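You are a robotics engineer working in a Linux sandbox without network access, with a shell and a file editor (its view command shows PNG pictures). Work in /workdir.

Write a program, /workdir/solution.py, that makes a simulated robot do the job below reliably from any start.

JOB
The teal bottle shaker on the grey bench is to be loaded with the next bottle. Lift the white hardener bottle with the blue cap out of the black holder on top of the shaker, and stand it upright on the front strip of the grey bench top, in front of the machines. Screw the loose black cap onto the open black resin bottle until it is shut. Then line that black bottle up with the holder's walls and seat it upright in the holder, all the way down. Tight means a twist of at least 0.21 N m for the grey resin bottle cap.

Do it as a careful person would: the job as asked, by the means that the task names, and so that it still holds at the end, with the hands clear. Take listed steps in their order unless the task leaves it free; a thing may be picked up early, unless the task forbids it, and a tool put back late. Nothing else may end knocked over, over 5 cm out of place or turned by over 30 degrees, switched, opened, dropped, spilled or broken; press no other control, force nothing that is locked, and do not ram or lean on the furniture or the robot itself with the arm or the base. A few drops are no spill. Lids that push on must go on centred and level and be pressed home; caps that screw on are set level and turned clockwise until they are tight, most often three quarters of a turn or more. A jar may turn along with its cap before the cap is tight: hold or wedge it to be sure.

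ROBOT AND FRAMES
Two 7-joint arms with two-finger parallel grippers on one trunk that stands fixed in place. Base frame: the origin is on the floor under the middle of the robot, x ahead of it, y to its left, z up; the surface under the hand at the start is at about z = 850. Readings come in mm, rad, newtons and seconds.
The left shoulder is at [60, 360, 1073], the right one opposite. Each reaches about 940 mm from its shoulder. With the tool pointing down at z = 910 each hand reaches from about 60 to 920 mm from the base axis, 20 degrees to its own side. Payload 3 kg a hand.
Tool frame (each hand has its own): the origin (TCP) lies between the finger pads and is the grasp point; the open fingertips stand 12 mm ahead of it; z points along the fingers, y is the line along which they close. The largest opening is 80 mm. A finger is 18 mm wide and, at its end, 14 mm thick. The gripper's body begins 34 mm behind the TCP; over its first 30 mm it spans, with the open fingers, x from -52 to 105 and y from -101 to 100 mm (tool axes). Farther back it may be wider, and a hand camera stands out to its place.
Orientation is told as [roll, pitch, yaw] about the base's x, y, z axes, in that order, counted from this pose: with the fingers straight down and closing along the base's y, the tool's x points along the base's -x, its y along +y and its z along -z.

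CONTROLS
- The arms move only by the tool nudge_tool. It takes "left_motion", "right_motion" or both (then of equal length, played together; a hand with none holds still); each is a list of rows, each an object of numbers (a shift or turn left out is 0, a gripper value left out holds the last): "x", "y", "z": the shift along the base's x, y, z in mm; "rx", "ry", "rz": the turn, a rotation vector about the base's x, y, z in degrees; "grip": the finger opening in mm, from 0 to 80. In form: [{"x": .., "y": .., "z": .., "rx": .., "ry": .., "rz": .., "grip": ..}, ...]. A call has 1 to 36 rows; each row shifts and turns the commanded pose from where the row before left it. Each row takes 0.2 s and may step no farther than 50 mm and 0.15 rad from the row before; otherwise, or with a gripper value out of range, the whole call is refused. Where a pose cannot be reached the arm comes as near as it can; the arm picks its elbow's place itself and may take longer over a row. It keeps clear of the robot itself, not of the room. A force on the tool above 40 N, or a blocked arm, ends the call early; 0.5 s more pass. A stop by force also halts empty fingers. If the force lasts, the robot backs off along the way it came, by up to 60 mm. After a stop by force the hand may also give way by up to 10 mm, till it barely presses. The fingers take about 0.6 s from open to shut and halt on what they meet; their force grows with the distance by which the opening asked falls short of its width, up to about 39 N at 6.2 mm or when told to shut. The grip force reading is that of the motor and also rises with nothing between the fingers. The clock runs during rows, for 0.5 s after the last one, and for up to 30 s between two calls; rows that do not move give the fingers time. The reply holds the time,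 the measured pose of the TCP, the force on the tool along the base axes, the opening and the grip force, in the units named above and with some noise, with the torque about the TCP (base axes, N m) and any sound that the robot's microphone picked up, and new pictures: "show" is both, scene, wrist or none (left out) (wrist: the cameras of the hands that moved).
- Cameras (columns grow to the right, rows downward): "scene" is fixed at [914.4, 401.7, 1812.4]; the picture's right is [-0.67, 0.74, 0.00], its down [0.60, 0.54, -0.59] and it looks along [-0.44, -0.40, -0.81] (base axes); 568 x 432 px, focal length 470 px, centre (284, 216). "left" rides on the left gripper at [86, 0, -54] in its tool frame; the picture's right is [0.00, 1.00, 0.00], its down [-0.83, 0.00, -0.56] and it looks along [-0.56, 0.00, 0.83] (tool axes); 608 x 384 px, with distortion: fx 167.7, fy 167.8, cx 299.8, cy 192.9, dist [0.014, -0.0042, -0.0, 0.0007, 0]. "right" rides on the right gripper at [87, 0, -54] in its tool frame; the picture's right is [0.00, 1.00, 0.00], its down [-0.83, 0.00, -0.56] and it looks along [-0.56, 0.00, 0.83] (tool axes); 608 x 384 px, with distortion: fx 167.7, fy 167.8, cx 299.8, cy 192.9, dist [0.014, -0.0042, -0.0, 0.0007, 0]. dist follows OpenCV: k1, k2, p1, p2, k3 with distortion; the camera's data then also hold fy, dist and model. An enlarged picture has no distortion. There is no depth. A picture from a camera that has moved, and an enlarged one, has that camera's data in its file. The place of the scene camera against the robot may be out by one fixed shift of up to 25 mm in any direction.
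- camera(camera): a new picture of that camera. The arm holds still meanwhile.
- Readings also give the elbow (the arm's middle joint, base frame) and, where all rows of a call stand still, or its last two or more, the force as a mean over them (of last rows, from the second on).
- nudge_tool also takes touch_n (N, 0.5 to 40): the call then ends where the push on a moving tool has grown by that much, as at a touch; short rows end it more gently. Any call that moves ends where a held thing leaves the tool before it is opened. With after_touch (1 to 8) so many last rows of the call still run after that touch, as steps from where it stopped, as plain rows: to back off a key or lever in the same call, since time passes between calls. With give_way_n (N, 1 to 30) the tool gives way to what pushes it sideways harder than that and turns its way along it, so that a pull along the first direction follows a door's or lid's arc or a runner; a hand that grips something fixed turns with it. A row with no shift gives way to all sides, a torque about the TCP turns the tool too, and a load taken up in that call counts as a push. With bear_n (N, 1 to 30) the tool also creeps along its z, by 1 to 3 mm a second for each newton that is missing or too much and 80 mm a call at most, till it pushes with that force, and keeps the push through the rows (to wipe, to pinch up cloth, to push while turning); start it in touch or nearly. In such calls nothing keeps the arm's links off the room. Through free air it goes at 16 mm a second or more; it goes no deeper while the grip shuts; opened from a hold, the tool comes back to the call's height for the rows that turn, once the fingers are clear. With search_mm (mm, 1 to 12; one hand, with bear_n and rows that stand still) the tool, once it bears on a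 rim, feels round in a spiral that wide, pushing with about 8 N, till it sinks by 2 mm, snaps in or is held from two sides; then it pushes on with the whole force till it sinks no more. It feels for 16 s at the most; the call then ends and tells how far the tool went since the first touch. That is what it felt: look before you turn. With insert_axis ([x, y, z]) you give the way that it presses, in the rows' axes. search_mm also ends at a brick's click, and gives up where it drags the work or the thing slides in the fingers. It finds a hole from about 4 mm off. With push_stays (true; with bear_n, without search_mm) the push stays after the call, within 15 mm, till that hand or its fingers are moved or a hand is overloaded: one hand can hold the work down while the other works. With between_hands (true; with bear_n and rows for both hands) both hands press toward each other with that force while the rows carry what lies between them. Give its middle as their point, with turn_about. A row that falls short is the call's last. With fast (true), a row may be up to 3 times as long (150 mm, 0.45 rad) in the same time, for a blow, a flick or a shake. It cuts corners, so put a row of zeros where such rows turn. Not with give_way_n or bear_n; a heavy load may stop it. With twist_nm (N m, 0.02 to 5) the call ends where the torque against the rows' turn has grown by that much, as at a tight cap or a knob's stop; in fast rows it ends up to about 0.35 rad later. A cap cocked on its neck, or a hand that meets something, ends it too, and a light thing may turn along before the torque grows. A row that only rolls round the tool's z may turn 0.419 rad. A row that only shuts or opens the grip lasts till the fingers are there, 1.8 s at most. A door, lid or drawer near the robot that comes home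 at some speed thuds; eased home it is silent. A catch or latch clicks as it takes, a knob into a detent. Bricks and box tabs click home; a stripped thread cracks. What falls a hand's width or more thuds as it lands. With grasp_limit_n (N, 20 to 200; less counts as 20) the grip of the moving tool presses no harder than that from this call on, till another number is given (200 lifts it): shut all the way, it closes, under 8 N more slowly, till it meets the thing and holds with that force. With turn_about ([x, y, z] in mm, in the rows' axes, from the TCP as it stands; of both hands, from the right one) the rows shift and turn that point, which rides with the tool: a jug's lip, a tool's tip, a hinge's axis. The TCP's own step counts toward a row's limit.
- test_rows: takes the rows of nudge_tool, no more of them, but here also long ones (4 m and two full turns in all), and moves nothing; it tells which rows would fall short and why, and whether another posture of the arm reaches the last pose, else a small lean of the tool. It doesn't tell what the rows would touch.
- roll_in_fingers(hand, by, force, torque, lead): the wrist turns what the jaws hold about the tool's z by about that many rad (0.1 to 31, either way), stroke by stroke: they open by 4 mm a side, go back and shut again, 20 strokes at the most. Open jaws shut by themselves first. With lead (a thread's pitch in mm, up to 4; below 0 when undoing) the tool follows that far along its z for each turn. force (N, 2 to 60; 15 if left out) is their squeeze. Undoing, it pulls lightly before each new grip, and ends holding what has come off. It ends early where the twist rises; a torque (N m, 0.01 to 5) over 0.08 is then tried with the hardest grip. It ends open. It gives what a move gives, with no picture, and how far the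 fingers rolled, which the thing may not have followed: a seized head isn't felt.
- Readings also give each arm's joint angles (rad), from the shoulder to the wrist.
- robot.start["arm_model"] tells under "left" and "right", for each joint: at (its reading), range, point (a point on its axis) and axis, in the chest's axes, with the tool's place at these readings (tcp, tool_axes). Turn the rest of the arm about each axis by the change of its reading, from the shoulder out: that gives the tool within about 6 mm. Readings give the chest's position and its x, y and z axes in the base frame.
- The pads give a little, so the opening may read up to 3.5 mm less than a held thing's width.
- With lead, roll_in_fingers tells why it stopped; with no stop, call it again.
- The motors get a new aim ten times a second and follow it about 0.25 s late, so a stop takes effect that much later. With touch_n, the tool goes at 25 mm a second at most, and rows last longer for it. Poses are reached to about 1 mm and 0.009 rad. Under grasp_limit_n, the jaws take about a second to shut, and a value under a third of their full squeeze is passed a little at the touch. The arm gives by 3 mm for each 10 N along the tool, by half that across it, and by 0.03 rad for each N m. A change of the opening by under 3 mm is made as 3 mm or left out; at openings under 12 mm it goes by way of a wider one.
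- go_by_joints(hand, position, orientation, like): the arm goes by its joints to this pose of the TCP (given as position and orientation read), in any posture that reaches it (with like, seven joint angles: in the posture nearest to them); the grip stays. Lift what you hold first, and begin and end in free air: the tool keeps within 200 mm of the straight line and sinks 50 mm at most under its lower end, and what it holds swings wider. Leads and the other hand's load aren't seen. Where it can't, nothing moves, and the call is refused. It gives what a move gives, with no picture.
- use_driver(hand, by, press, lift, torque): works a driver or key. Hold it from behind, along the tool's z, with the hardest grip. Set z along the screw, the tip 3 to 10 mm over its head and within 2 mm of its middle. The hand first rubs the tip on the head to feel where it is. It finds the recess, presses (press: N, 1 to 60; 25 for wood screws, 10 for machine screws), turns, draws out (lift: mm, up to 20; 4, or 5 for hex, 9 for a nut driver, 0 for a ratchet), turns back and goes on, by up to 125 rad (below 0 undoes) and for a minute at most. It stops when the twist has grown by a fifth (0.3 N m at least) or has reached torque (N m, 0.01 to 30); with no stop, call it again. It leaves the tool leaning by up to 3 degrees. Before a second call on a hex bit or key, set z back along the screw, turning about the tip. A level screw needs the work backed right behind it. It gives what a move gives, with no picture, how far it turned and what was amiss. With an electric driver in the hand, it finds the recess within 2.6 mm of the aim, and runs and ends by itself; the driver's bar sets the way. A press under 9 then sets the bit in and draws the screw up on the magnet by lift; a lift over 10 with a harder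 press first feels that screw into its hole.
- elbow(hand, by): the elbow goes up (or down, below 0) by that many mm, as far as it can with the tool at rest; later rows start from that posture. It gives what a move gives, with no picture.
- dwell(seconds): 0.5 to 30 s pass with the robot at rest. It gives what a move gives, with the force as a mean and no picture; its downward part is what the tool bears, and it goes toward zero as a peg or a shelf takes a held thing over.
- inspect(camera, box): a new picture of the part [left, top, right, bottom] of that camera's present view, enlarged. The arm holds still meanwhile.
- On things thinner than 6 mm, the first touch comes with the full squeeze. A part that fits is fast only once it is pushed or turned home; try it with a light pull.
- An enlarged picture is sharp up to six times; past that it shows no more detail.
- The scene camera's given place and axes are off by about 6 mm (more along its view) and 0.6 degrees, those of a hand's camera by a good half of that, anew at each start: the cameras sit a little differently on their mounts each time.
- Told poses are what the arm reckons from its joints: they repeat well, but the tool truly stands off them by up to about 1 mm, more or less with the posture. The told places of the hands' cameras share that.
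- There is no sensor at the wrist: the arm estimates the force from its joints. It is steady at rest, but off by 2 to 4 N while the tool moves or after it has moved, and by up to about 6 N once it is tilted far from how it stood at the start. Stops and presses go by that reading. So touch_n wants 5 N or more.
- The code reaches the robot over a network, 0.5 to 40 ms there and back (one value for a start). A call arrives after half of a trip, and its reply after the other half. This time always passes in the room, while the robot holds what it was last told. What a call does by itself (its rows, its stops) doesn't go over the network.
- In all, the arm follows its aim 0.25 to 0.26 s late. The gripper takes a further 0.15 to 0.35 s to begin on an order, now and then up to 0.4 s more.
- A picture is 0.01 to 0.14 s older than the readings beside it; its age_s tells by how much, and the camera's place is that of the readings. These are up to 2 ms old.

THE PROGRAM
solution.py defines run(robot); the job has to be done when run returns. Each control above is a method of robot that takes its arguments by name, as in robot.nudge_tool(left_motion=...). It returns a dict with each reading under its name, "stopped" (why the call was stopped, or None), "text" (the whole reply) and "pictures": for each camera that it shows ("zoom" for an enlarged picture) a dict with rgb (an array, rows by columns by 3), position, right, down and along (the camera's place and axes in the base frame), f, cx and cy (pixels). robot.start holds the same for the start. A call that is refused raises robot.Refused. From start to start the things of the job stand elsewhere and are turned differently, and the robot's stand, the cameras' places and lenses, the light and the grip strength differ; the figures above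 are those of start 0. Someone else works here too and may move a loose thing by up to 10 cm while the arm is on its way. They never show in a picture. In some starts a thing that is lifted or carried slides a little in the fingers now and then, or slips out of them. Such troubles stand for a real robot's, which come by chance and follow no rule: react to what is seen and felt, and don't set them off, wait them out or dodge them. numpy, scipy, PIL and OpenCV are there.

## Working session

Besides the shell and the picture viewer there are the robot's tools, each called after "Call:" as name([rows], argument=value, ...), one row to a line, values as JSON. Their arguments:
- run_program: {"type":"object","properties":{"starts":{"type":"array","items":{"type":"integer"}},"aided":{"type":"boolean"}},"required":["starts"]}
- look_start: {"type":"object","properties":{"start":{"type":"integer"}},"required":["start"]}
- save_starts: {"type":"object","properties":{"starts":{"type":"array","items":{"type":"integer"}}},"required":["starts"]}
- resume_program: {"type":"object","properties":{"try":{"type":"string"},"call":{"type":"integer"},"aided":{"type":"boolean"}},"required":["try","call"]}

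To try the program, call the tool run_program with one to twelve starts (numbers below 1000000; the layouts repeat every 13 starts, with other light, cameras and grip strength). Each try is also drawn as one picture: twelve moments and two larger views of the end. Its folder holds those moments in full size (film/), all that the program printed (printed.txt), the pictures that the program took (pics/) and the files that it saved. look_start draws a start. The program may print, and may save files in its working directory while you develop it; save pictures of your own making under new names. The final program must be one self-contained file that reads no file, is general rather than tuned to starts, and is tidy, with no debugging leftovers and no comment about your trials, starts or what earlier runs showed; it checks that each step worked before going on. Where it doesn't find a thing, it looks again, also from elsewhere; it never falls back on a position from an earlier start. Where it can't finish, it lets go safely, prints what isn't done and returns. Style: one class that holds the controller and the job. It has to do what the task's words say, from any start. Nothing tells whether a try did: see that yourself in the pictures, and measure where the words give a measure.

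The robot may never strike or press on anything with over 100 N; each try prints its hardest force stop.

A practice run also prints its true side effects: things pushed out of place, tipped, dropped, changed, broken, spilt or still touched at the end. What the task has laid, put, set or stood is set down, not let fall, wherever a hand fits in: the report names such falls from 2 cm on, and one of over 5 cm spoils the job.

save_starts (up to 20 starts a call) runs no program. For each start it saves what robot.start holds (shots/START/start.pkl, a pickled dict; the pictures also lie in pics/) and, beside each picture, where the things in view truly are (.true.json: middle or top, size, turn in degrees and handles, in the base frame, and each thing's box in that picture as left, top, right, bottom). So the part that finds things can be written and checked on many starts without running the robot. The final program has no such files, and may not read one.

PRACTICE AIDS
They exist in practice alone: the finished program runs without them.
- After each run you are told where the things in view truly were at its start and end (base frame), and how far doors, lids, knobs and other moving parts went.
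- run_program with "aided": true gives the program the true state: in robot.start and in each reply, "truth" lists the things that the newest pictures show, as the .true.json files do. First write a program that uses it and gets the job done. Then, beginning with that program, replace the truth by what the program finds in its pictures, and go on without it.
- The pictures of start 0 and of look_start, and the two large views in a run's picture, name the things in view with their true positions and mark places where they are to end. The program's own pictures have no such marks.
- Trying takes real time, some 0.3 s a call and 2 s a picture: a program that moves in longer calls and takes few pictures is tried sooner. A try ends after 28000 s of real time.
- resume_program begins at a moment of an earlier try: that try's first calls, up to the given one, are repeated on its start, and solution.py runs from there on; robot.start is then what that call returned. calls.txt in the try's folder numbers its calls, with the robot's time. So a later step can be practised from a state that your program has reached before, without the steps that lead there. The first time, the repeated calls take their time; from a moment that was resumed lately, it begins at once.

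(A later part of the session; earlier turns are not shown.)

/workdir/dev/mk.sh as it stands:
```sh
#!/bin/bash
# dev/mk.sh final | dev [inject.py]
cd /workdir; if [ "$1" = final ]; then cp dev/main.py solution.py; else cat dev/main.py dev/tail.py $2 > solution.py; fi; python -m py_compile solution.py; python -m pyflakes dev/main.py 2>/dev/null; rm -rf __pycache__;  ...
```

```bash
cd /workdir && sed -n 330,900p dev/main.py | head -c 29000
```

```text
                for place, sightings in zip(unknown[6:].reshape(-1, 2), things)
                for seen in sightings]

    def residuals(unknown, scale):
        return np.r_[soften(np.concatenate(errors(unknown)) / scale), unknown[:6]]

    places = [np.median([seen.foot[:2] for seen in sightings], axis=0) for sightings in things]
    unknown = np.r_[np.zeros(6), np.ravel(places)]
    for scale in (2.0, 0.5):
        unknown = least_squares(residuals, unknown, args=(scale,), max_nfev=25).x
    return unknown[:6] * spread, max(np.median(np.abs(error)) for error in errors(unknown))


def upside_down(cap):
    """Whether the black cap, seen from above, shows a dark hollow within a lighter rim."""
    ring = np.column_stack([section(cap.shape, 32), np.zeros(32)])
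    top = cap.foot + cap.shape.z[-1] * cap.axes[:, 2]
    inner, rim = (np.median(sample(cap.view.rgb.mean(axis=2), project(cap.view, top + r * ring)))
                  for r in (14, 18.5))
    return inner < 0.55 * rim


def label_bearing(bottle):
    """The bearing of the resin bottle's label, from an end of its pink band; None if none shows."""
    angles = bearing(bottle.view.origin - bottle.foot) + np.arange(-62, 63)
    ring = bottle.shape.radius * np.array([turned(angle)[:, 0] for angle in angles])
    band = bottle.foot + ring + np.arange(72, 86, 2)[:, None, None] * bottle.axes[:, 2]
    pixels = project(bottle.view, band)
    red, green = (sample(bottle.view.rgb[..., channel], pixels).mean(axis=0) for channel in (0, 1))
    window = np.r_[np.ones(6), 0, -np.ones(6)] / 6
    rise = np.convolve(np.log(red + 10), window, "valid")
    pinker = np.convolve((red - green) / (red + 10), window, "valid")
    strength = np.abs(rise) * (pinker * np.sign(rise) > 0.08)
    end = np.argmax(strength)
    if strength[end] < 0.5 or end in (0, len(strength) - 1):
        return None
    return angles[end + 6] + np.sign(rise[end]) * LABEL_HALF_ANGLE


def free_spot(view, near, avoid):
    """A free place on the bench's front strip, away from the places to avoid; None if none shows.

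    near lies on the bench, in the part that is searched. Bare bench shows no edges."""
    step = 2.0
    places = grid(near, 200, step)
    pixels = project(view, places)
    grey = sample(np.log(cv2.GaussianBlur(view.rgb, (0, 0), 0.8).mean(axis=2) + 15), pixels)
    slope_x, slope_y = np.gradient(cv2.GaussianBlur(grey, (0, 0), 1.0))
    seen = in_picture(view, pixels, 4)
    lengthwise = np.median(slope_x * seen, axis=1)
    sharp = np.abs(lengthwise - median_filter(lengthwise, 31)) > 0.018
    fronts = places[sharp & (places[:, 0, 0] < near[0]), 0, 0] - 1.5 * step
    if not len(fronts):
        return None
    room = step * distance_transform_edt(np.pad(seen & (np.hypot(slope_x, slope_y) < 0.04), 1))
    good = (room[1:-1, 1:-1] > 65) & (np.abs(places[..., 0] - fronts.max() - STRIP_MIDDLE) < 3)
    for place in avoid:
        good &= np.linalg.norm(places[..., :2] - place[:2], axis=-1) > 200
    return min(places[good], key=lambda place: apart(place, RIGHT_SHOULDER), default=None)


# ---------------------------------------------------------------- the robot

class ShakerLoader:
    """The controller and the job. A step that goes wrong raises RuntimeError and is tried anew."""

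    def __init__(self, robot):
        self.robot = robot
        self.now = dict(robot.start)
        self.mount = np.zeros(6)
        # Each loose thing has its present shape and the place where its foot last stood.
        self.cap = SimpleNamespace(shape=BLACK_CAP, place=None)
        self.bottle = SimpleNamespace(shape=OPEN_BOTTLE, place=None)
        self.hardener = SimpleNamespace(shape=HARDENER, place=None)
        self.holder = None          # the middle of its floor
        self.walls = None           # the bearing of its walls
        self.strip_x = None         # the middle of the bench's front strip
        self.unloaded = False       # whether the hardener has been set down there
        self.load = None            # the thing in the right hand
        self.taken_with = None      # the tool axes with which it was picked up
        self.cap_lean = 0           # degrees; how the hand leans with the cap level in it
        self.vain_reaches = []      # (place, yaw) at which something blocked the hand at the cap
        self.cap_turn = 0.0         # rad, since the cap was set on
        self.left_grasp = None      # the left hand's aim at the bottle, while it is out there
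        self.left_parked = None     # its joint angles when parked

    # ---- moving

    def call(self, control, **arguments):
        reply = getattr(self.robot, control)(**arguments)
        self.now.update(reply)
        if self.load is not None and not self.holding():
            lost, self.load = self.load, None
            lost.place = self.ground(self.position())
            raise RuntimeError(f"{lost.shape.name} slipped out of the fingers")
        return reply

    def rows(self, hand, rows, **options):
        """Plays rows and tells why they were stopped, if they were."""
        return self.call("nudge_tool", **{f"{hand}_motion": rows}, **options)["stopped"]

    def position(self, hand="right"):
        return np.array(self.now[f"{hand}_position"], float)

    def rotation(self, hand="right"):
        angles = self.now[f"{hand}_orientation"]
        return Rotation.from_euler("xyz", angles).as_matrix() @ FINGERS_DOWN

    def ground(self, place):
        """The place on the holder's floor or on the bench that lies under a place."""
        over_holder = self.holder is not None and apart(place, self.holder) < 40
        return level(place, HOLDER_FLOOR_Z if over_holder else BENCH_Z)

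    def holding(self):
        return 30 < self.now["right_grip_width"] < 46

    def grip(self, opening, hand="right"):
        self.rows(hand, [{"grip": opening}, {}, {}])
        return self.now[f"{hand}_grip_width"]

    def move(self, position, rotation=None, step=35, hand="right", **options):
        """A straight move in rows of at most step mm, checked for arrival."""
        rotation = self.rotation(hand) if rotation is None else rotation
        for _ in range(3):
            shift = position - self.position(hand)
            turn = Rotation.from_matrix(rotation @ self.rotation(hand).T).as_rotvec()
            count = int(max(np.linalg.norm(shift) / step, np.linalg.norm(turn) / 0.12)) + 1
            values = np.r_[shift, np.degrees(turn)] / count
            row = dict(zip(("x", "y", "z", "rx", "ry", "rz"), values.tolist()))
            stopped = self.rows(hand, [row] * min(count, 35) + [{}], **options)
            if stopped:
                raise RuntimeError(f"the {hand} hand was stopped: {stopped}")
            left_over = Rotation.from_matrix(rotation @ self.rotation(hand).T).magnitude()
            if np.linalg.norm(position - self.position(hand)) < 2.5 and left_over < 0.025:
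                return
        raise RuntimeError(f"the {hand} hand did not get to {np.round(position)}")

    def travel_z(self):
        return CAP_TRAVEL_Z if self.load is self.cap else TRAVEL_Z

    def rise(self):
        if self.position()[2] < self.travel_z() - 5:
            self.move(level(self.position(), self.travel_z()), step=25)

    def travel(self, position, rotation):
        """Takes the right hand over the top of everything to a pose."""
        turn = Rotation.from_matrix(rotation @ self.rotation().T).magnitude()
        if apart(position, self.position()) > 25 or turn > 0.2:
            self.rise()
            self.move(level(position, max(position[2], self.travel_z())), rotation, step=30)
        self.move(position, rotation, step=25)

    def swing_left(self, position, rotation, posture):
        with warnings.catch_warnings():
            warnings.simplefilter("ignore")     # a level tool has no unique roll and yaw
            angles = Rotation.from_matrix(rotation @ FINGERS_DOWN.T).as_euler("xyz")
        for _ in range(ATTEMPTS):
            with suppress(self.robot.Refused):  # the arm does not find its way every time
                self.call("go_by_joints", hand="left", position=position.tolist(),
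                          orientation=angles.tolist(), like=posture)
            if np.linalg.norm(position - self.position("left")) < 10:
                return
        raise RuntimeError(f"the left arm did not swing to {np.round(position)}")

    def lower_to_touch(self, depth, hand="right"):
        """Lowers a hand gently by up to depth; tells whether it met something."""
        return bool(self.rows(hand, [{"z": -2.5}] * int(depth / 2.5), touch_n=6))

    # ---- seeing

    def look(self):
        return make_view(self.call("camera", camera="right")["pictures"]["right"], self.mount)

    def look_from(self, place, yaw):
        """Points the camera at a place from above, along the bearing yaw."""
        offset = (place - 60 * turned(yaw)[:, 0])[:2] - RIGHT_SHOULDER
        offset *= min(1, 650 / np.linalg.norm(offset))
        self.travel(level(RIGHT_SHOULDER + offset, LOOK_Z), tool(yaw, 20))

    def enlarge(self, view, shape, foot):
        """An enlarged view of where the shape is expected; None if that is out of sight."""
        pixels = project(view, slices(shape, foot, UPRIGHT)).reshape(-1, 2)
        pixels = pixels[in_picture(view, pixels)]
        if len(pixels) < 48:
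            return None
        middle = (pixels.min(axis=0) + pixels.max(axis=0)) / 2
        half = np.maximum(np.ptp(pixels, axis=0) * 0.55 + 12, view.size / 12)
        box = np.r_[np.maximum(middle - half, 0), np.minimum(middle + half, view.size)]
        reply = self.call("inspect", camera="right", box=[int(edge) for edge in box])
        return make_view(reply["pictures"]["zoom"], self.mount)

    def locate(self, shape, near, span=0):
        """The shape standing upright within span of near (0: right there); None if not seen."""
        view = self.look()
        for place in likely_places(view, shape, near, span) if span else [near]:
            zoom = self.enlarge(view, shape, place)
            seen = zoom and fit(zoom, shape, place, UPRIGHT, (15, 15, 1.5, 0.02, 0.02, 0), 6)
            if (seen and seen.support > shape.support and tilt(seen.axes) < 6
                    and abs(seen.foot[2] - near[2]) < 8):
                return seen
        return None

    def find(self, thing, span=130):
        """Renews a thing's place: looks from here, then from other sides and farther afield."""
        seen = self.locate(thing.shape, thing.place, span)
        for yaw in (outward(thing.place), 100, -40):
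            if seen is None:
                self.look_from(thing.place, yaw)
                seen = self.locate(thing.shape, thing.place, max(span, 260))
        if seen is None:
            raise RuntimeError(f"{thing.shape.name} is nowhere to be seen standing upright")
        thing.place = level(seen.held_at, thing.place[2])
        return seen

    def confirm(self, thing):
        """Makes sure that a thing stands at its place."""
        seen = self.locate(thing.shape, thing.place)
        if seen is None or apart(seen.held_at, thing.place) > 8:
            raise RuntimeError(f"{thing.shape.name} does not stand where it is expected")
        return seen

    def in_hand(self):
        """The tool axes that hold the load upright, and the offset from the TCP to its foot.

        A load that seems to have slid by less than the fit's doubt sits as it was taken."""
        shape, rotation = self.load.shape, self.rotation()
        doubt = 4 if self.load is self.cap else 1.5     # the black cap blends with the fingers
        as_taken = -shape.hold * UP
        zoom = self.enlarge(self.look(), shape, self.position() + as_taken)
        for swing, slide in product((0, -6, 6, -12, 12), (0, 7, 14, 21)):
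            angles = [swing, bearing(rotation[:, 1]) - 90]
            axes = Rotation.from_euler("yz", angles, degrees=True).as_matrix()
            foot = self.position() - (shape.hold + slide) * axes[:, 2]
            seen = fit(zoom, shape, foot, axes, (5, 0.3, 4, 0, 0.06, 0), 14)
            if seen.support > 0.6:
                offset = seen.foot - self.position()
                if np.linalg.norm(offset - as_taken) < doubt and tilt(seen.axes) < 5:
                    break
                upright = Rotation.align_vectors([UP], [seen.axes[:, 2]])[0].as_matrix()
                return upright @ rotation, upright @ offset
        return rotation, as_taken

    # ---- handling

    def pick(self, thing, rotation):
        """Takes a thing by its cap and lifts it."""
        grasp = thing.shape.hold * UP
        self.travel(thing.place + grasp - 45 * rotation[:, 2], rotation)
        self.confirm(thing)
        self.move(thing.place + grasp, rotation, step=8, touch_n=10)
        self.grip(0)
        if not self.holding():
            raise RuntimeError(f"the fingers missed {thing.shape.name}")
        self.load, self.taken_with = thing, rotation
        self.move(self.position() + 20 * UP, rotation, step=8)
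        self.rise()

    def lower_onto(self, place, rotation):
        """Lowers the load upright until it rests; tells whether it rests at the place."""
        # How the load sits in the fingers shows best against the bare strip.
        over_strip = [min(place[0], self.strip_x + 50), place[1]]
        self.travel(level(over_strip, self.travel_z()), rotation)
        rotation, offset = self.in_hand()
        self.travel(place - offset + 75 * UP, rotation)
        return self.lower_to_touch(85) and -6 < (self.position() + offset - place)[2] < 14

    def put_down(self, place, rotation):
        if not any(self.lower_onto(place, rotation) for _ in range(2)):
            raise RuntimeError(f"{self.load.shape.name} does not come to rest at its place")
        self.load.place = place
        self.let_go()

    def release(self):
        self.load = None
        self.grip(OPEN)

    def let_go(self):
        self.release()
        self.move(self.position() - 45 * self.rotation()[:, 2], step=12)

    def stand_by(self):
        """Takes the right hand out of the left one's way, with the resin bottle in its view."""
        self.travel(level(self.bottle.place + [0, -150, 0], self.travel_z()), tool(135, 15))

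    def take_from_side(self, height):
        """Shuts the left hand round the resin bottle's axis at a height; gives its opening."""
        self.stand_by()
        self.find(self.bottle)
        self.stand_by()
        self.left_grasp = self.bottle.place + height * UP - 7 * AHEAD
        self.swing_left(self.left_gate(), SIDE_GRIP, LEFT_SIDE_POSTURE)
        self.move(self.left_grasp - 100 * AHEAD + 60 * UP, SIDE_GRIP, 25, "left")
        self.move(self.left_grasp - 65 * AHEAD, SIDE_GRIP, 20, "left")
        self.confirm(self.bottle)
        self.move(self.left_grasp, SIDE_GRIP, 8, "left", touch_n=10)
        return self.grip(0, "left")

    def left_gate(self):
        """The place from which the left arm swings clear of what stands on the bench."""
        return level(self.left_grasp + [-100, 60, 0], BENCH_Z + 260)

    def roll_left(self, degrees):
        turn = dict(zip(("rx", "ry", "rz"), (AHEAD * degrees / 15).tolist()))
        self.rows("left", [turn] * 15 + [{}])

    def withdraw_left(self):
        """Backs the left hand off the bottle, and lifts it before it swings over the bench."""
        self.grip(OPEN, "left")
        if apart(self.position("left"), self.left_grasp) < 95:
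            behind = level(self.left_grasp - 70 * AHEAD, self.position("left")[2])
            self.move(behind, None, 12, "left")
            self.move(self.left_grasp - 100 * AHEAD + 60 * UP, None, 20, "left")
        if apart(self.position("left"), self.left_grasp) < 150:
            self.move(self.left_gate(), None, 25, "left")
        self.swing_left(LEFT_PARK, FINGERS_DOWN, self.left_parked)
        self.left_grasp = None

    def clear_hands(self):
        """Takes both hands clear, and puts back what the right one holds."""
        if self.load is None and self.now["right_grip_width"] < OPEN - 3:
            self.release()
            self.call("dwell", seconds=1.5)
        self.rise()
        if self.left_grasp is not None:
            self.stand_by()
            self.withdraw_left()
        if self.load is not None:
            self.lower_onto(self.load.place, self.taken_with)
            self.let_go()
            self.rise()

    # ---- the job

    def survey(self):
        """Finds the things of the job, and measures the camera's mount on the bottle and cap."""
        self.move(LEFT_PARK, hand="left")
        self.left_parked = list(self.now["left_joint angles"])
        self.bottle.place = WORK_AREA
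        self.find(self.bottle, 320)
        self.cap.place = self.bottle.place
        self.find(self.cap, 280)
        middle = level((self.bottle.place + self.cap.place) / 2, BENCH_Z + 280)
        caps, bottles = [], []
        for yaw, lean in ((150, 0), (75, 0), (0, 0), (10, 25)):
            self.travel(middle - 2 * lean * turned(yaw)[:, 0], tool(yaw, lean))
            caps.append(self.locate(BLACK_CAP, self.cap.place, 20))
            bottles.append(self.locate(OPEN_BOTTLE, self.bottle.place, 20))
        things = [[seen for seen in sightings if seen] for sightings in (caps, bottles)]
        if min(map(len, things)) < 2 or sum(map(len, things)) < 5:
            raise RuntimeError("too few sightings to measure the camera's mount")
        mount, worst = calibrate(things)
        if worst > 1.0:
            raise RuntimeError("the sightings of the cap and the bottle do not agree")
        self.mount = mount
        self.hardener.place = level(self.bottle.place + [200, 0, 0], HOLDER_FLOOR_Z)
        self.look_from(self.bottle.place + [100, 0, 0], outward(self.hardener.place))
        self.find(self.hardener, 260)
        self.holder = self.hardener.place

    def choose_spot(self):
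        """A free place on the front strip, to the left of the resin bottle."""
        for along, yaw in ((300, 45), (300, 70), (420, 50)):
            near = self.bottle.place + [0, along, 0]
            self.look_from(near, yaw)
            spot = free_spot(self.look(), near, [self.bottle.place, self.cap.place])
            if spot is not None:
                self.strip_x = spot[0]
                return spot
        raise RuntimeError("no free place shows on the front strip")

    def hardener_on_strip(self):
        self.look_from(self.hardener.place, outward(self.hardener.place))
        self.find(self.hardener)
        return abs(self.hardener.place[0] - self.strip_x) < 20

    def unload_hardener(self):
        if self.unloaded and self.hardener_on_strip():
            return
        self.unloaded = False
        spot = self.choose_spot()
        self.look_from(self.hardener.place, outward(self.hardener.place))
        self.find(self.hardener)
        self.pick(self.hardener, tool(outward(self.hardener.place), 40))
        self.put_down(spot, tool(outward(spot), 40))
        self.unloaded = True
        self.confirm(self.hardener)

    def pick_cap(self):
        """Takes the loose cap clear of the bottle and shaker; tells whether it is right side up."""
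        self.look_from(self.cap.place, 60)
        upturned = upside_down(self.find(self.cap))
        self.travel(level(self.cap.place, BENCH_Z + 280), tool(90))
        self.find(self.bottle)
        obstacles = np.vstack([slices(OPEN_BOTTLE, self.bottle.place, UPRIGHT),
                               slices(SHAKER, level(self.holder, BENCH_Z), UPRIGHT)])
        blocked = [yaw for place, yaw in self.vain_reaches if apart(place, self.cap.place) < 10]
        grip = clear_grip(self.cap.place + BLACK_CAP.hold * UP, obstacles.reshape(-1, 3), blocked)
        if grip is None:
            raise RuntimeError("there is no room for the hand at the cap")
        yaw, self.cap_lean = grip
        place = self.cap.place
        try:
            self.pick(self.cap, tool(yaw, self.cap_lean))
        except RuntimeError:
            if self.now["stopped"] and self.now["right_grip_width"] > OPEN - 3:
                self.vain_reaches.append((place, yaw))
            raise
        return not upturned

    def set_cap_on_neck(self):
        """Slides the cap in the right hand onto the neck of the held bottle and leaves it there."""
        def sunk():
            return 6 < at_mouth[2] - self.position()[2] < 22

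        self.travel(level(self.bottle.place, BENCH_Z + 235), tool(90, self.cap_lean))
        zoom = self.enlarge(self.look(), OPEN_BOTTLE, self.bottle.place)
        bottle = fit(zoom, OPEN_BOTTLE, self.bottle.place, UPRIGHT, (5, 5, 0, 0.01, 0.01, 0), 4)
        if bottle.support < OPEN_BOTTLE.support:
            raise RuntimeError("the bottle's neck is not to be seen")
        rotation, offset = self.in_hand()
        at_mouth = bottle.held_at - offset
        for height in (20, 8):
            self.move(at_mouth + height * UP, rotation, 10)
        self.lower_to_touch(32)
        for width in (3, 6):
            if not sunk():
                self.rows("right", [{}, {}], bear_n=8, search_mm=width, insert_axis=[0, 0, -1])
        if not sunk():
            raise RuntimeError("the cap did not slide onto the neck")
        self.bottle.place = level((bottle.held_at + self.position() + offset) / 2, BENCH_Z)
        self.bottle.shape, self.cap_turn = SHUT_BOTTLE, 0.0
        self.release()

    def turn_cap_over(self):
        """The left hand takes the upturned cap off the bottle's mouth and lays it back rolled."""
        opening = self.take_from_side(OPEN_BOTTLE.hold + 10)
        self.cap.place = self.bottle.place      # where to look for it, should it fall
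        if opening < 36:
            raise RuntimeError("the left hand missed the cap")
        self.move(self.left_grasp + 25 * UP, SIDE_GRIP, 8, "left")
        self.move(self.left_grasp + 30 * UP - 15 * AHEAD, SIDE_GRIP, 8, "left")
        self.roll_left(180)
        for height in (20, 8):
            self.move(self.left_grasp + height * UP, SIDE_GRIP @ turned(180), 10, "left")
        if not self.lower_to_touch(32, "left") or self.now["left_grip_width"] < 36:
            raise RuntimeError("the left hand did not get the cap onto the neck")
        self.bottle.shape, self.cap_turn = SHUT_BOTTLE, 0.0
        self.withdraw_left()

    def screw_cap(self):
        """Turns the cap on the held bottle clockwise, and proves its twist at the wrist."""
        self.travel(self.bottle.place + (SHUT_BOTTLE.hold + 7) * UP, tool(90))
        for _ in range(2):
            reply = self.call("roll_in_fingers", hand="right", by=9, force=20, torque=0.35, lead=3)
            self.cap_turn += reply["fingers rolled"]
            if reply["stopped"]:
                break
        if self.cap_turn < LEAST_TURN:
            self.call("roll_in_fingers", hand="right", by=-9, force=20, lead=-3)
            self.cap_turn = 0.0
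            if self.holding():
                self.load, self.bottle.shape = self.cap, OPEN_BOTTLE
            raise RuntimeError("the cap was cocked on the neck")
        self.grip(0)
        if not self.holding():
            raise RuntimeError("the cap is not between the fingers")
        stopped = self.rows("right", [{"rz": -1.5}] * 24, twist_nm=TIGHT_NM)
        self.release()
        if "torque" not in (stopped or ""):
            raise RuntimeError("the cap did not get tight")

    def shut_bottle(self):
        cap_on_bench = self.bottle.shape is OPEN_BOTTLE and self.cap.place[2] == BENCH_Z
        if cap_on_bench and not self.pick_cap():
            self.put_down(self.bottle.place + OPEN_BOTTLE.hold * UP, tool(90, self.cap_lean))
        if self.bottle.shape is OPEN_BOTTLE and self.load is None:
            self.turn_cap_over()
        if not 64 < self.take_from_side(60) < 76:
            raise RuntimeError("the left hand missed the resin bottle")
        if self.load is not None:
            self.set_cap_on_neck()
        self.screw_cap()

    def measure_holder(self):
        yaw = outward(self.holder)
        for back, lean in ((50, 20), (90, 35)):
            eye = level(self.holder - back * turned(yaw)[:, 0], HOLDER_FLOOR_Z + 210)
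            self.travel(eye, tool(yaw, lean))
            zoom = self.enlarge(self.look(), HOLDER, self.holder)
            seen = fit(zoom, HOLDER, self.holder, UPRIGHT, (15, 15, 1, 0, 0, 0.1), 14)
            if seen.support > HOLDER.support:
                self.holder, self.walls = level(seen.foot, HOLDER_FLOOR_Z), bearing(seen.axes[:, 0])
                return
        raise RuntimeError("the empty holder is not to be seen")

    def turn_to_walls(self):
        """The least turn (degrees) that brings the resin bottle's label square to a wall."""
        for yaw in (20, 110, -50):
            eye = level(self.bottle.place - 70 * turned(yaw)[:, 0], BENCH_Z + 225)
            self.travel(eye, tool(yaw, 10))
            label = label_bearing(self.confirm(self.bottle))
            if label is not None:
                return to_quarter_turn(label - self.walls)
        raise RuntimeError("the resin bottle's label is not to be seen")

    def seat_bottle(self):
        if self.walls is None:
            self.measure_holder()
        # A bottle that is in the holder already came there lined up, and is only seated anew.
        on_bench = self.bottle.place[2] == BENCH_Z
        self.bottle.shape = SHUT_BOTTLE if on_bench else SEATED_BOTTLE
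        self.look_from(self.bottle.place, outward(self.bottle.place))
        self.find(self.bottle)
        yaw = outward(self.holder)
        self.pick(self.bottle, tool(yaw - (self.turn_to_walls() if on_bench else 0), 35))
        self.put_down(self.holder, tool(yaw, 35))
        self.bottle.shape = SEATED_BOTTLE
        seen = self.confirm(self.bottle)
        if tilt(seen.axes) > 4 or abs(seen.foot[2] - HOLDER_FLOOR_Z) > 4:
            raise RuntimeError("the resin bottle is not upright on the holder's floor")

    def attempt(self, name, step):
        """Tries a step with clear hands until it works; tells whether it did."""
        for _ in range(ATTEMPTS):
            try:
                self.clear_hands()
                step()
                return True
            except (RuntimeError, self.robot.Refused) as trouble:
                print(f"Could not {name}: {trouble}")
        return False

    def run(self):
        steps = [("find the things of the job", self.survey),
                 ("stand the hardener on the front strip", self.unload_hardener),
                 ("screw the cap onto the resin bottle", self.shut_bottle),
                 ("seat the resin bottle in the holder", self.seat_bottle),
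                 ("see that the hardener still stands on the strip", self.unload_hardener)]
        while steps and self.attempt(*steps[0]):
            steps.pop(0)
        undone = [name for name, _ in steps]
        if not self.attempt("take the hands clear", self.rise):
            undone.append("take the hands clear")
        print("Not done: " + "; ".join(undone) if undone else "The shaker is loaded.")


def run(robot):
    ShakerLoader(robot).run()
```

```bash
cd /workdir && dev/mk.sh final && cmp dev/main.py solution.py && cp dev/main.py dev/main_v3.py && echo same
```

```text
877 solution.py
same
```

Call:
run_program(starts=[400,401,402,403,404,405,406,407,408,409,410,411])

```text
start 400: the program ran to its end; ended at 240 s after 171 calls; force stops 0; side effects: none; picture: runs/023_start400/film.png
truly, at the start (base frame, mm): hardener bottle middle [840.0, -190.0, 1020.0], turned 90.0 degrees; resin bench front edge top [610.0, 360.0, 850.0], turned -90.0 degrees; grey resin bottle middle [616.0, -84.0, 934.0], turned 171.0 degrees; sooty hot end middle [620.0, 150.0, 873.0], turned -90.0 degrees; sooty hot end middle [620.0, 80.0, 873.0], turned -90.0 degrees; hardener bottle cap middle [840.0, -190.0, 1087.0], turned 90.0 degrees; grey resin bottle cap middle [600.0, -250.0, 860.0], turned 90.0 degrees; ultrasonic cleaner lid middle [854.0, 130.0, 1005.0], turned to -0.0 degrees (shut 0.0, open 95.0); ultrasonic cleaner power switch middle [773.0, 200.0, 902.0], turned to -7.0 degrees (shut -7.0, open 7.0); ultrasonic cleaner clean button middle [774.0, 155.0, 898.0], slid to -0.0 (shut 0.0, open 3.0); curing chamber door middle [762.0, 466.0, 1044.0], turned to 0.0 degrees (shut 0.0, open 110.0); bottle shaker mix button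 middle [745.0, -175.0, 898.0], slid to -0.0 (shut 0.0, open 3.0); bottle shaker power switch middle [745.0, -135.0, 902.0], turned to -7.0 degrees (shut -7.0, open 7.0); washed resin castle middle [610.0, 410.0, 882.0], turned -90.0 degrees; bottle shaker holder middle [840.0, -190.0, 960.0], slid to -0.0 (shut -8.0, open 8.0)
truly, at the end (base frame, mm): hardener bottle middle [613.0, 241.0, 924.0], turned 125.0 degrees; resin bench front edge top [610.0, 360.0, 850.0], turned -90.0 degrees; grey resin bottle middle [839.0, -190.0, 1030.0], turned -180.0 degrees; bottle shaker holder well top [840.0, -190.0, 946.0], turned -90.0 degrees; hardener bottle cap middle [613.0, 241.0, 991.0], turned 125.0 degrees; sooty hot end middle [620.0, 150.0, 873.0], turned -90.0 degrees; sooty hot end middle [620.0, 80.0, 873.0], turned -90.0 degrees; ultrasonic cleaner lid middle [854.0, 130.0, 1005.0], turned to -0.0 degrees (shut 0.0, open 95.0); ultrasonic cleaner clean button middle [774.0, 155.0, 898.0], slid to -0.0 (shut 0.0, open 3.0); ultrasonic cleaner power switch middle [773.0, 200.0, 902.0], turned to -7.0 degrees (shut -7.0, open 7.0)
truly, parts that move: ultrasonic cleaner lid turns from 0 (shut) to 95 (open) degrees: -0 at the start, -0 to -0 on the way, -0 at the end; ultrasonic cleaner power switch turns from -7 (shut) to 7 (open) degrees: -7 at the start, -7 to -7 on the way, -7 at the end; ultrasonic cleaner clean button slides from 0 (shut) to 3 (open) mm: -0 at the start, -0 to -0 on the way, -0 at the end; curing chamber door turns from 0 (shut) to 110 (open) degrees: 0 at the start, 0 to 0 on the way, 0 at the end; bottle shaker mix button slides from 0 (shut) to 3 (open) mm: -0 at the start, -0 to -0 on the way, -0 at the end; bottle shaker power switch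 turns from -7 (shut) to 7 (open) degrees: -7 at the start, -7 to -7 on the way, -7 at the end; bottle shaker holder slides from -8 (shut) to 8 (open) mm: -0 at the start, -0 to -0 on the way, 0 at the end; vacuum pot power switch turns from -7 (shut) to 7 (open) degrees: -7 at the start, -7 to -7 on the way, -7 at the end
Could not seat the resin bottle in the holder: the resin bottle slipped out of the fingers
The shaker is loaded.

start 401: the program ran to its end; ended at 232 s after 156 calls; force stops 0; side effects: none; picture: runs/023_start401/film.png
truly, at the start (base frame, mm): hardener bottle middle [835.0, -236.0, 1020.0], turned 173.0 degrees; resin bench front edge top [610.0, 310.0, 850.0], turned -90.0 degrees; grey resin bottle middle [608.0, -156.0, 934.0], turned -88.0 degrees; hardener bottle cap middle [835.0, -236.0, 1087.0], turned 173.0 degrees; ultrasonic cleaner lid middle [854.0, 80.0, 1005.0], turned to -0.0 degrees (shut 0.0, open 95.0); sooty hot end middle [620.0, 100.0, 873.0], turned -90.0 degrees; sooty hot end middle [620.0, 30.0, 873.0], turned -90.0 degrees; ultrasonic cleaner power switch middle [774.0, 150.0, 902.0], turned to -7.0 degrees (shut -7.0, open 7.0); ultrasonic cleaner clean button middle [774.0, 105.0, 898.0], slid to -0.0 (shut 0.0, open 3.0); curing chamber door middle [762.0, 416.0, 1044.0], turned to 0.0 degrees (shut 0.0, open 110.0); grey resin bottle cap middle [600.0, -300.0, 860.0], turned 90.0 degrees; bottle shaker holder middle [840.0, -240.0, 960.0], slid to -0.0 (shut -8.0, open 8.0); bottle shaker mix button middle [745.0, -225.0, 898.0], slid to -0.0 (shut 0.0, open 3.0); stirring stick middle [746.0, -510.0, 920.0], turned 90.0 degrees; bottle shaker power switch middle [745.0, -185.0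, 902.0], turned to -7.0 degrees (shut -7.0, open 7.0); washed resin castle middle [610.0, 360.0, 882.0], turned -90.0 degrees
truly, at the end (base frame, mm): hardener bottle middle [613.0, 190.0, 924.0], turned -152.0 degrees; resin bench front edge top [610.0, 310.0, 850.0], turned -90.0 degrees; grey resin bottle middle [837.0, -239.0, 1030.0], turned -87.0 degrees; bottle shaker holder well top [840.0, -240.0, 946.0], turned -90.0 degrees; hardener bottle cap middle [613.0, 190.0, 991.0], turned -152.0 degrees; sooty hot end middle [620.0, 100.0, 873.0], turned -90.0 degrees; sooty hot end middle [620.0, 30.0, 873.0], turned -90.0 degrees; ultrasonic cleaner lid middle [854.0, 80.0, 1005.0], turned to -0.0 degrees (shut 0.0, open 95.0); ultrasonic cleaner power switch middle [774.0, 150.0, 902.0], turned to -7.0 degrees (shut -7.0, open 7.0); ultrasonic cleaner clean button middle [774.0, 105.0, 898.0], slid to -0.0 (shut 0.0, open 3.0); curing chamber door middle [762.0, 416.0, 1044.0], turned to 0.0 degrees (shut 0.0, open 110.0)
truly, parts that move: ultrasonic cleaner lid turns from 0 (shut) to 95 (open) degrees: -0 at the start, -0 to -0 on the way, -0 at the end; ultrasonic cleaner power switch turns from -7 (shut) to 7 (open) degrees: -7 at the start, -7 to -7 on the way, -7 at the end; ultrasonic cleaner clean button slides from 0 (shut) to 3 (open) mm: -0 at the start, -0 to -0 on the way, -0 at the end; curing chamber door turns from 0 (shut) to 110 (open) degrees: 0 at the start, 0 to 0 on the way, 0 at the end; bottle shaker holder slides from -8 (shut) to 8 (open) mm: -0 at the start, -0 to -0 on the way, 0 at the end; bottle shaker mix button slides from 0 (shut) to 3 (open) mm: -0 at the start, -0 to -0 on the way, -0 at the end; bottle shaker power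 switch turns from -7 (shut) to 7 (open) degrees: -7 at the start, -7 to -7 on the way, -7 at the end; vacuum pot power switch turns from -7 (shut) to 7 (open) degrees: -7 at the start, -7 to -7 on the way, -7 at the end
The shaker is loaded.

start 402: the program ran to its end; ended at 221 s after 153 calls; force stops 0; side effects: none; picture: runs/023_start402/film.png
truly, at the start (base frame, mm): hardener bottle middle [790.0, -140.0, 1020.0], turned 90.0 degrees; resin bench front edge top [560.0, 410.0, 850.0], turned -90.0 degrees; grey resin bottle middle [562.0, -35.0, 934.0], turned 48.0 degrees; ultrasonic cleaner lid middle [804.0, 180.0, 1005.0], turned to -0.0 degrees (shut 0.0, open 95.0); grey resin bottle cap middle [550.0, -200.0, 860.0], turned 90.0 degrees; hardener bottle cap middle [790.0, -140.0, 1087.0], turned 90.0 degrees; ultrasonic cleaner power switch middle [723.0, 250.0, 902.0], turned to -7.0 degrees (shut -7.0, open 7.0); sooty hot end middle [570.0, 200.0, 873.0], turned -90.0 degrees; ultrasonic cleaner clean button middle [724.0, 205.0, 898.0], slid to -0.0 (shut 0.0, open 3.0); bottle shaker mix button middle [695.0, -125.0, 898.0], slid to -0.0 (shut 0.0, open 3.0); sooty hot end middle [570.0, 130.0, 873.0], turned -90.0 degrees; bottle shaker power switch middle [695.0, -85.0, 902.0], turned to -7.0 degrees (shut -7.0, open 7.0); curing chamber door middle [712.0, 516.0, 1044.0], turned to 0.0 degrees (shut 0.0, open 110.0); bottle shaker holder middle [790.0, -140.0, 960.0], slid to -0.0 (shut -8.0, open 8.0); bottle shaker plug middle [740.0, -295.0, 882.0], turned 90.0 degrees; stirring stick middle [696.0, -410.0, 920.0], turned 90.0 degrees
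truly, at the end (base frame, mm): hardener bottle middle [564.0, 290.0, 924.0], turned 126.0 degrees; resin bench front edge top [560.0, 410.0, 850.0], turned -90.0 degrees; grey resin bottle middle [790.0, -141.0, 1030.0], turned 90.0 degrees; bottle shaker holder well top [790.0, -140.0, 946.0], turned -90.0 degrees; hardener bottle cap middle [564.0, 290.0, 991.0], turned 126.0 degrees; sooty hot end middle [570.0, 130.0, 873.0], turned -90.0 degrees; sooty hot end middle [570.0, 200.0, 873.0], turned -90.0 degrees; ultrasonic cleaner lid middle [804.0, 180.0, 1005.0], turned to -0.0 degrees (shut 0.0, open 95.0); ultrasonic cleaner clean button middle [724.0, 205.0, 898.0], slid to -0.0 (shut 0.0, open 3.0); ultrasonic cleaner power switch middle [723.0, 250.0, 902.0], turned to -7.0 degrees (shut -7.0, open 7.0); washed resin rabbit middle [564.0, 560.0, 882.0], turned -90.0 degrees
truly, parts that move: ultrasonic cleaner lid turns from 0 (shut) to 95 (open) degrees: -0 at the start, -0 to -0 on the way, -0 at the end; ultrasonic cleaner power switch turns from -7 (shut) to 7 (open) degrees: -7 at the start, -7 to -7 on the way, -7 at the end; ultrasonic cleaner clean button slides from 0 (shut) to 3 (open) mm: -0 at the start, -0 to -0 on the way, -0 at the end; bottle shaker mix button slides from 0 (shut) to 3 (open) mm: -0 at the start, -0 to -0 on the way, -0 at the end; bottle shaker power switch turns from -7 (shut) to 7 (open) degrees: -7 at the start, -7 to -7 on the way, -7 at the end; curing chamber door turns from 0 (shut) to 110 (open) degrees: 0 at the start, 0 to 0 on the way, 0 at the end; bottle shaker holder slides from -8 (shut) to 8 (open) mm: -0 at the start, -0 to -0 on the way, -0 at the end; vacuum pot power switch turns from -7 (shut) to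 7 (open) degrees: -7 at the start, -7 to -7 on the way, -7 at the end
The shaker is loaded.

start 403: the program ran to its end; ended at 269 s after 213 calls; force stops 0; side effects: none; picture: runs/023_start403/film.png
truly, at the start (base frame, mm): hardener bottle middle [789.0, -198.0, 1020.0], turned -97.0 degrees; resin bench front edge top [560.0, 360.0, 850.0], turned -90.0 degrees; grey resin bottle middle [589.0, -120.0, 934.0], turned 54.0 degrees; hardener bottle cap middle [789.0, -198.0, 1087.0], turned -97.0 degrees; ultrasonic cleaner lid middle [804.0, 130.0, 1005.0], turned to -0.0 degrees (shut 0.0, open 95.0); sooty hot end middle [570.0, 150.0, 873.0], turned -90.0 degrees; sooty hot end middle [570.0, 80.0, 873.0], turned -90.0 degrees; grey resin bottle cap middle [550.0, -250.0, 860.0], turned 90.0 degrees; ultrasonic cleaner clean button middle [724.0, 155.0, 898.0], slid to -0.0 (shut 0.0, open 3.0); ultrasonic cleaner power switch middle [723.0, 200.0, 902.0], turned to -7.0 degrees (shut -7.0, open 7.0); bottle shaker holder middle [790.0, -190.0, 960.0], slid to -0.0 (shut -8.0, open 8.0); bottle shaker mix button middle [695.0, -175.0, 898.0], slid to -0.0 (shut 0.0, open 3.0); bottle shaker power switch middle [695.0, -135.0, 902.0], turned to -7.0 degrees (shut -7.0, open 7.0); bottle shaker plug middle [740.0, -345.0, 882.0], turned 90.0 degrees; stirring stick middle [696.0, -460.0, 920.0], turned 90.0 degrees; stirrer pot middle [680.0, -460.0, 890.0], turned 90.0 degrees
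truly, at the end (base frame, mm): hardener bottle middle [560.0, 238.0, 924.0], turned -59.0 degrees; resin bench front edge top [560.0, 360.0, 850.0], turned -90.0 degrees; grey resin bottle middle [670.0, -28.0, 886.0], turned 160.0 degrees; bottle shaker power switch middle [695.0, -135.0, 902.0], turned to -7.0 degrees (shut -7.0, open 7.0); bottle shaker mix button middle [695.0, -175.0, 898.0], slid to -0.0 (shut 0.0, open 3.0); bottle shaker holder middle [790.0, -190.0, 960.0], slid to -0.0 (shut -8.0, open 8.0); hardener bottle cap middle [560.0, 238.0, 991.0], turned -59.0 degrees; grey resin bottle cap middle [697.0, 45.0, 886.0], turned -21.0 degrees; sooty hot end middle [570.0, 80.0, 873.0], turned -90.0 degrees; ultrasonic cleaner lid middle [804.0, 130.0, 1005.0], turned to -0.0 degrees (shut 0.0, open 95.0); bottle shaker middle [790.0, -190.0, 892.0], turned -90.0 degrees; sooty hot end middle [570.0, 150.0, 873.0], turned -90.0 degrees; washed resin rabbit middle [564.0, 510.0, 882.0], turned -90.0 degrees; ultrasonic cleaner clean button middle [724.0, 155.0, 898.0], slid to -0.0 (shut 0.0, open 3.0)
truly, parts that move: ultrasonic cleaner lid turns from 0 (shut) to 95 (open) degrees: -0 at the start, -0 to -0 on the way, -0 at the end; ultrasonic cleaner clean button slides from 0 (shut) to 3 (open) mm: -0 at the start, -0 to -0 on the way, -0 at the end; ultrasonic cleaner power switch turns from -7 (shut) to 7 (open) degrees: -7 at the start, -7 to -7 on the way, -7 at the end; bottle shaker holder slides from -8 (shut) to 8 (open) mm: -0 at the start, -0 to -0 on the way, -0 at the end; bottle shaker mix button slides from 0 (shut) to 3 (open) mm: -0 at the start, -0 to -0 on the way, -0 at the end; bottle shaker power switch turns from -7 (shut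) to 7 (open) degrees: -7 at the start, -7 to -7 on the way, -7 at the end; vacuum pot power switch turns from -7 (shut) to 7 (open) degrees: -7 at the start, -7 to -7 on the way, -7 at the end; curing chamber door turns from 0 (shut) to 110 (open) degrees: 0 at the start, 0 to 0 on the way, 0 at the end
Could not seat the resin bottle in the holder: the resin bottle slipped out of the fingers
Could not seat the resin bottle in the holder: the resin bottle is nowhere to be seen standing upright
Could not seat the resin bottle in the holder: the resin bottle is nowhere to be seen standing upright
Could not seat the resin bottle in the holder: the resin bottle is nowhere to be seen standing upright
Could not seat the resin bottle in the holder: the resin bottle is nowhere to be seen standing upright
Not done: seat the resin bottle in the holder; see that the hardener still stands on the strip

start 404: the program ran to its end; ended at 224 s after 152 calls; force stops 0; side effects: none; picture: runs/023_start404/film.png
truly, at the start (base frame, mm): hardener bottle middle [840.0, -190.0, 1020.0], turned 90.0 degrees; resin bench front edge top [610.0, 360.0, 850.0], turned -90.0 degrees; grey resin bottle middle [631.0, -104.0, 934.0], turned 169.0 degrees; bottle shaker holder well top [840.0, -190.0, 946.0], turned -90.0 degrees; curing chamber door middle [762.0, 466.0, 1044.0], turned to 0.0 degrees (shut 0.0, open 110.0); ultrasonic cleaner lid middle [854.0, 130.0, 1005.0], turned to -0.0 degrees (shut 0.0, open 95.0); ultrasonic cleaner power switch middle [774.0, 200.0, 902.0], turned to -7.0 degrees (shut -7.0, open 7.0); ultrasonic cleaner clean button middle [774.0, 155.0, 898.0], slid to -0.0 (shut 0.0, open 3.0); grey resin bottle cap middle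 [600.0, -250.0, 860.0], turned 90.0 degrees; sooty hot end middle [620.0, 150.0, 873.0], turned -90.0 degrees; washed resin castle middle [610.0, 410.0, 882.0], turned -90.0 degrees; sooty hot end middle [620.0, 80.0, 873.0], turned -90.0 degrees; curing chamber cure button middle [755.0, 462.0, 896.0], slid to -0.0 (shut 0.0, open 3.0); mixing cup middle [620.0, -530.0, 893.0], turned -110.0 degrees; curing chamber min dial middle [750.0, 515.0, 896.0], turned to 0.0 degrees (shut 0.0, open 120.0); hardener bottle cap middle [840.0, -190.0, 1087.0], turned 90.0 degrees
truly, at the end (base frame, mm): hardener bottle middle [613.0, 243.0, 924.0], turned 125.0 degrees; resin bench front edge top [610.0, 360.0, 850.0], turned -90.0 degrees; grey resin bottle middle [840.0, -190.0, 1030.0], turned -179.0 degrees; bottle shaker holder well top [840.0, -190.0, 946.0], turned -90.0 degrees; hardener bottle cap middle [613.0, 243.0, 991.0], turned 125.0 degrees; sooty hot end middle [620.0, 150.0, 873.0], turned -90.0 degrees; sooty hot end middle [620.0, 80.0, 873.0], turned -90.0 degrees; ultrasonic cleaner lid middle [854.0, 130.0, 1005.0], turned to -0.0 degrees (shut 0.0, open 95.0); ultrasonic cleaner clean button middle [774.0, 155.0, 898.0], slid to -0.0 (shut 0.0, open 3.0); ultrasonic cleaner power switch middle [774.0, 200.0, 902.0], turned to -7.0 degrees (shut -7.0, open 7.0)
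truly, parts that move: curing chamber door turns from 0 (shut) to 110 (open) degrees: 0 at the start, 0 to 0 on the way, 0 at the end; ultrasonic cleaner lid turns from 0 (shut) to 95 (open) degrees: -0 at the start, -0 to -0 on the way, -0 at the end; ultrasonic cleaner power switch turns from -7 (shut) to 7 (open) degrees: -7 at the start, -7 to -7 on the way, -7 at the end; ultrasonic cleaner clean button slides from 0 (shut) to 3 (open) mm: -0 at the start, -0 to -0 on the way, -0 at the end; curing chamber cure button slides from 0 (shut) to 3 (open) mm: -0 at the start, -0 to -0 on the way, -0 at the end; curing chamber min dial turns from 0 (shut) to 120 (open) degrees: 0 at the start, 0 to 0 on the way, 0 at the end; bottle shaker mix button slides from 0 (shut) to 3 (open) mm: -0 at the start, -0 to -0 on the way, -0 at the end; bottle shaker power switch turns from -7 (shut) to 7 (open) degrees: -7 at the start, -7 to -7 on the way, -7 at the end
The shaker is loaded.

start 405: the program ran to its end; ended at 271 s after 187 calls; force stops 0; side effects: none; picture: runs/023_start405/film.png
truly, at the start (base frame, mm): hardener bottle middle [790.0, -190.0, 1020.0], turned 90.0 degrees; resin bench front edge top [560.0, 360.0, 850.0], turned -90.0 degrees; grey resin bottle middle [565.0, -104.0, 934.0], turned -26.0 degrees; bottle shaker holder well top [790.0, -190.0, 946.0], turned -90.0 degrees; ultrasonic cleaner lid middle [804.0, 130.0, 1005.0], turned to -0.0 degrees (shut 0.0, open 95.0); ultrasonic cleaner power switch middle [724.0, 200.0, 902.0], turned to -7.0 degrees (shut -7.0, open 7.0); hardener bottle cap middle [790.0, -190.0, 1087.0], turned 90.0 degrees; ultrasonic cleaner clean button middle [724.0, 155.0, 898.0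], slid to -0.0 (shut 0.0, open 3.0); curing chamber door middle [712.0, 466.0, 1044.0], turned to 0.0 degrees (shut 0.0, open 110.0); stirring stick middle [696.0, -460.0, 920.0], turned 90.0 degrees; grey resin bottle cap middle [550.0, -250.0, 860.0], turned 90.0 degrees; sooty hot end middle [570.0, 150.0, 873.0], turned -90.0 degrees; sooty hot end middle [570.0, 80.0, 873.0], turned -90.0 degrees; bottle shaker plug middle [740.0, -345.0, 882.0], turned 90.0 degrees; bottle shaker holder middle [790.0, -190.0, 960.0], slid to -0.0 (shut -8.0, open 8.0); bottle shaker mix button middle [695.0, -175.0, 898.0], slid to -0.0 (shut 0.0, open 3.0)
truly, at the end (base frame, mm): hardener bottle middle [562.0, 238.0, 924.0], turned 130.0 degrees; resin bench front edge top [560.0, 360.0, 850.0], turned -90.0 degrees; grey resin bottle middle [788.0, -190.0, 1030.0], turned 2.0 degrees; bottle shaker holder well top [790.0, -191.0, 946.0], turned -90.0 degrees; hardener bottle cap middle [562.0, 238.0, 991.0], turned 130.0 degrees; sooty hot end middle [570.0, 150.0, 873.0], turned -90.0 degrees; sooty hot end middle [570.0, 80.0, 873.0], turned -90.0 degrees; ultrasonic cleaner lid middle [804.0, 130.0, 1005.0], turned to -0.0 degrees (shut 0.0, open 95.0); ultrasonic cleaner clean button middle [724.0, 155.0, 898.0], slid to -0.0 (shut 0.0, open 3.0); ultrasonic cleaner power switch middle [724.0, 200.0, 902.0], turned to -7.0 degrees (shut -7.0, open 7.0); curing chamber door middle [712.0, 466.0, 1044.0], turned to 0.0 degrees (shut 0.0, open 110.0); washed resin rabbit middle [564.0, 510.0, 882.0], turned -90.0 degrees
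truly, parts that move: ultrasonic cleaner lid turns from 0 (shut) to 95 (open) degrees: -0 at the start, -0 to -0 on the way, -0 at the end; ultrasonic cleaner power switch turns from -7 (shut) to 7 (open) degrees: -7 at the start, -7 to -7 on the way, -7 at the end; ultrasonic cleaner clean button slides from 0 (shut) to 3 (open) mm: -0 at the start, -0 to -0 on the way, -0 at the end; curing chamber door turns from 0 (shut) to 110 (open) degrees: 0 at the start, 0 to 0 on the way, 0 at the end; bottle shaker holder slides from -8 (shut) to 8 (open) mm: -0 at the start, -0 to 0.9 on the way, 0.9 at the end; bottle shaker mix button slides from 0 (shut) to 3 (open) mm: -0 at the start, -0 to -0 on the way, -0 at the end; bottle shaker power switch turns from -7 (shut) to 7 (open) degrees: -7 at the start, -7 to -7 on the way, -7 at the end; vacuum pot power switch turns from -7 (shut) to 7 (open) degrees: -7 at the start, -7 to -7 on the way, -7 at the end
Could not stand the hardener on the front strip: the hardener slipped out of the fingers
Could not stand the hardener on the front strip: the hardener slipped out of the fingers
The shaker is loaded.

start 406: the program ran to its end; ended at 230 s after 158 calls; force stops 0; side effects: none; picture: runs/023_start406/film.png
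truly, at the start (base frame, mm): hardener bottle middle [740.0, -190.0, 1020.0], turned 90.0 degrees; resin bench front edge top [510.0, 360.0, 850.0], turned -90.0 degrees; grey resin bottle middle [517.0, -115.0, 934.0], turned 100.0 degrees; ultrasonic cleaner lid middle [754.0, 130.0, 1005.0], turned to -0.0 degrees (shut 0.0, open 95.0); stirring stick middle [646.0, -460.0, 920.0], turned 90.0 degrees; hardener bottle cap middle [740.0, -190.0, 1087.0], turned 90.0 degrees; stirrer pot middle [630.0, -460.0, 890.0], turned 90.0 degrees; mixing cup middle [520.0, -530.0, 893.0], turned -110.0 degrees; bottle shaker plug middle [690.0, -345.0, 882.0], turned 90.0 degrees; vacuum pot power switch middle [725.0, -495.0, 905.0], turned to -7.0 degrees (shut -7.0, open 7.0); grey resin bottle cap middle [500.0, -250.0, 860.0], turned 90.0 degrees; curing chamber door middle [662.0, 466.0, 1044.0], turned to 0.0 degrees (shut 0.0, open 110.0); ultrasonic cleaner power switch middle [674.0, 200.0, 902.0], turned to -7.0 degrees (shut -7.0, open 7.0); ultrasonic cleaner clean button middle [674.0, 155.0, 898.0], slid to -0.0 (shut 0.0, open 3.0); bottle shaker holder middle [740.0, -190.0, 960.0], slid to -0.0 (shut -8.0, open 8.0); mixing cup middle [520.0, -620.0, 893.0], turned -82.0 degrees
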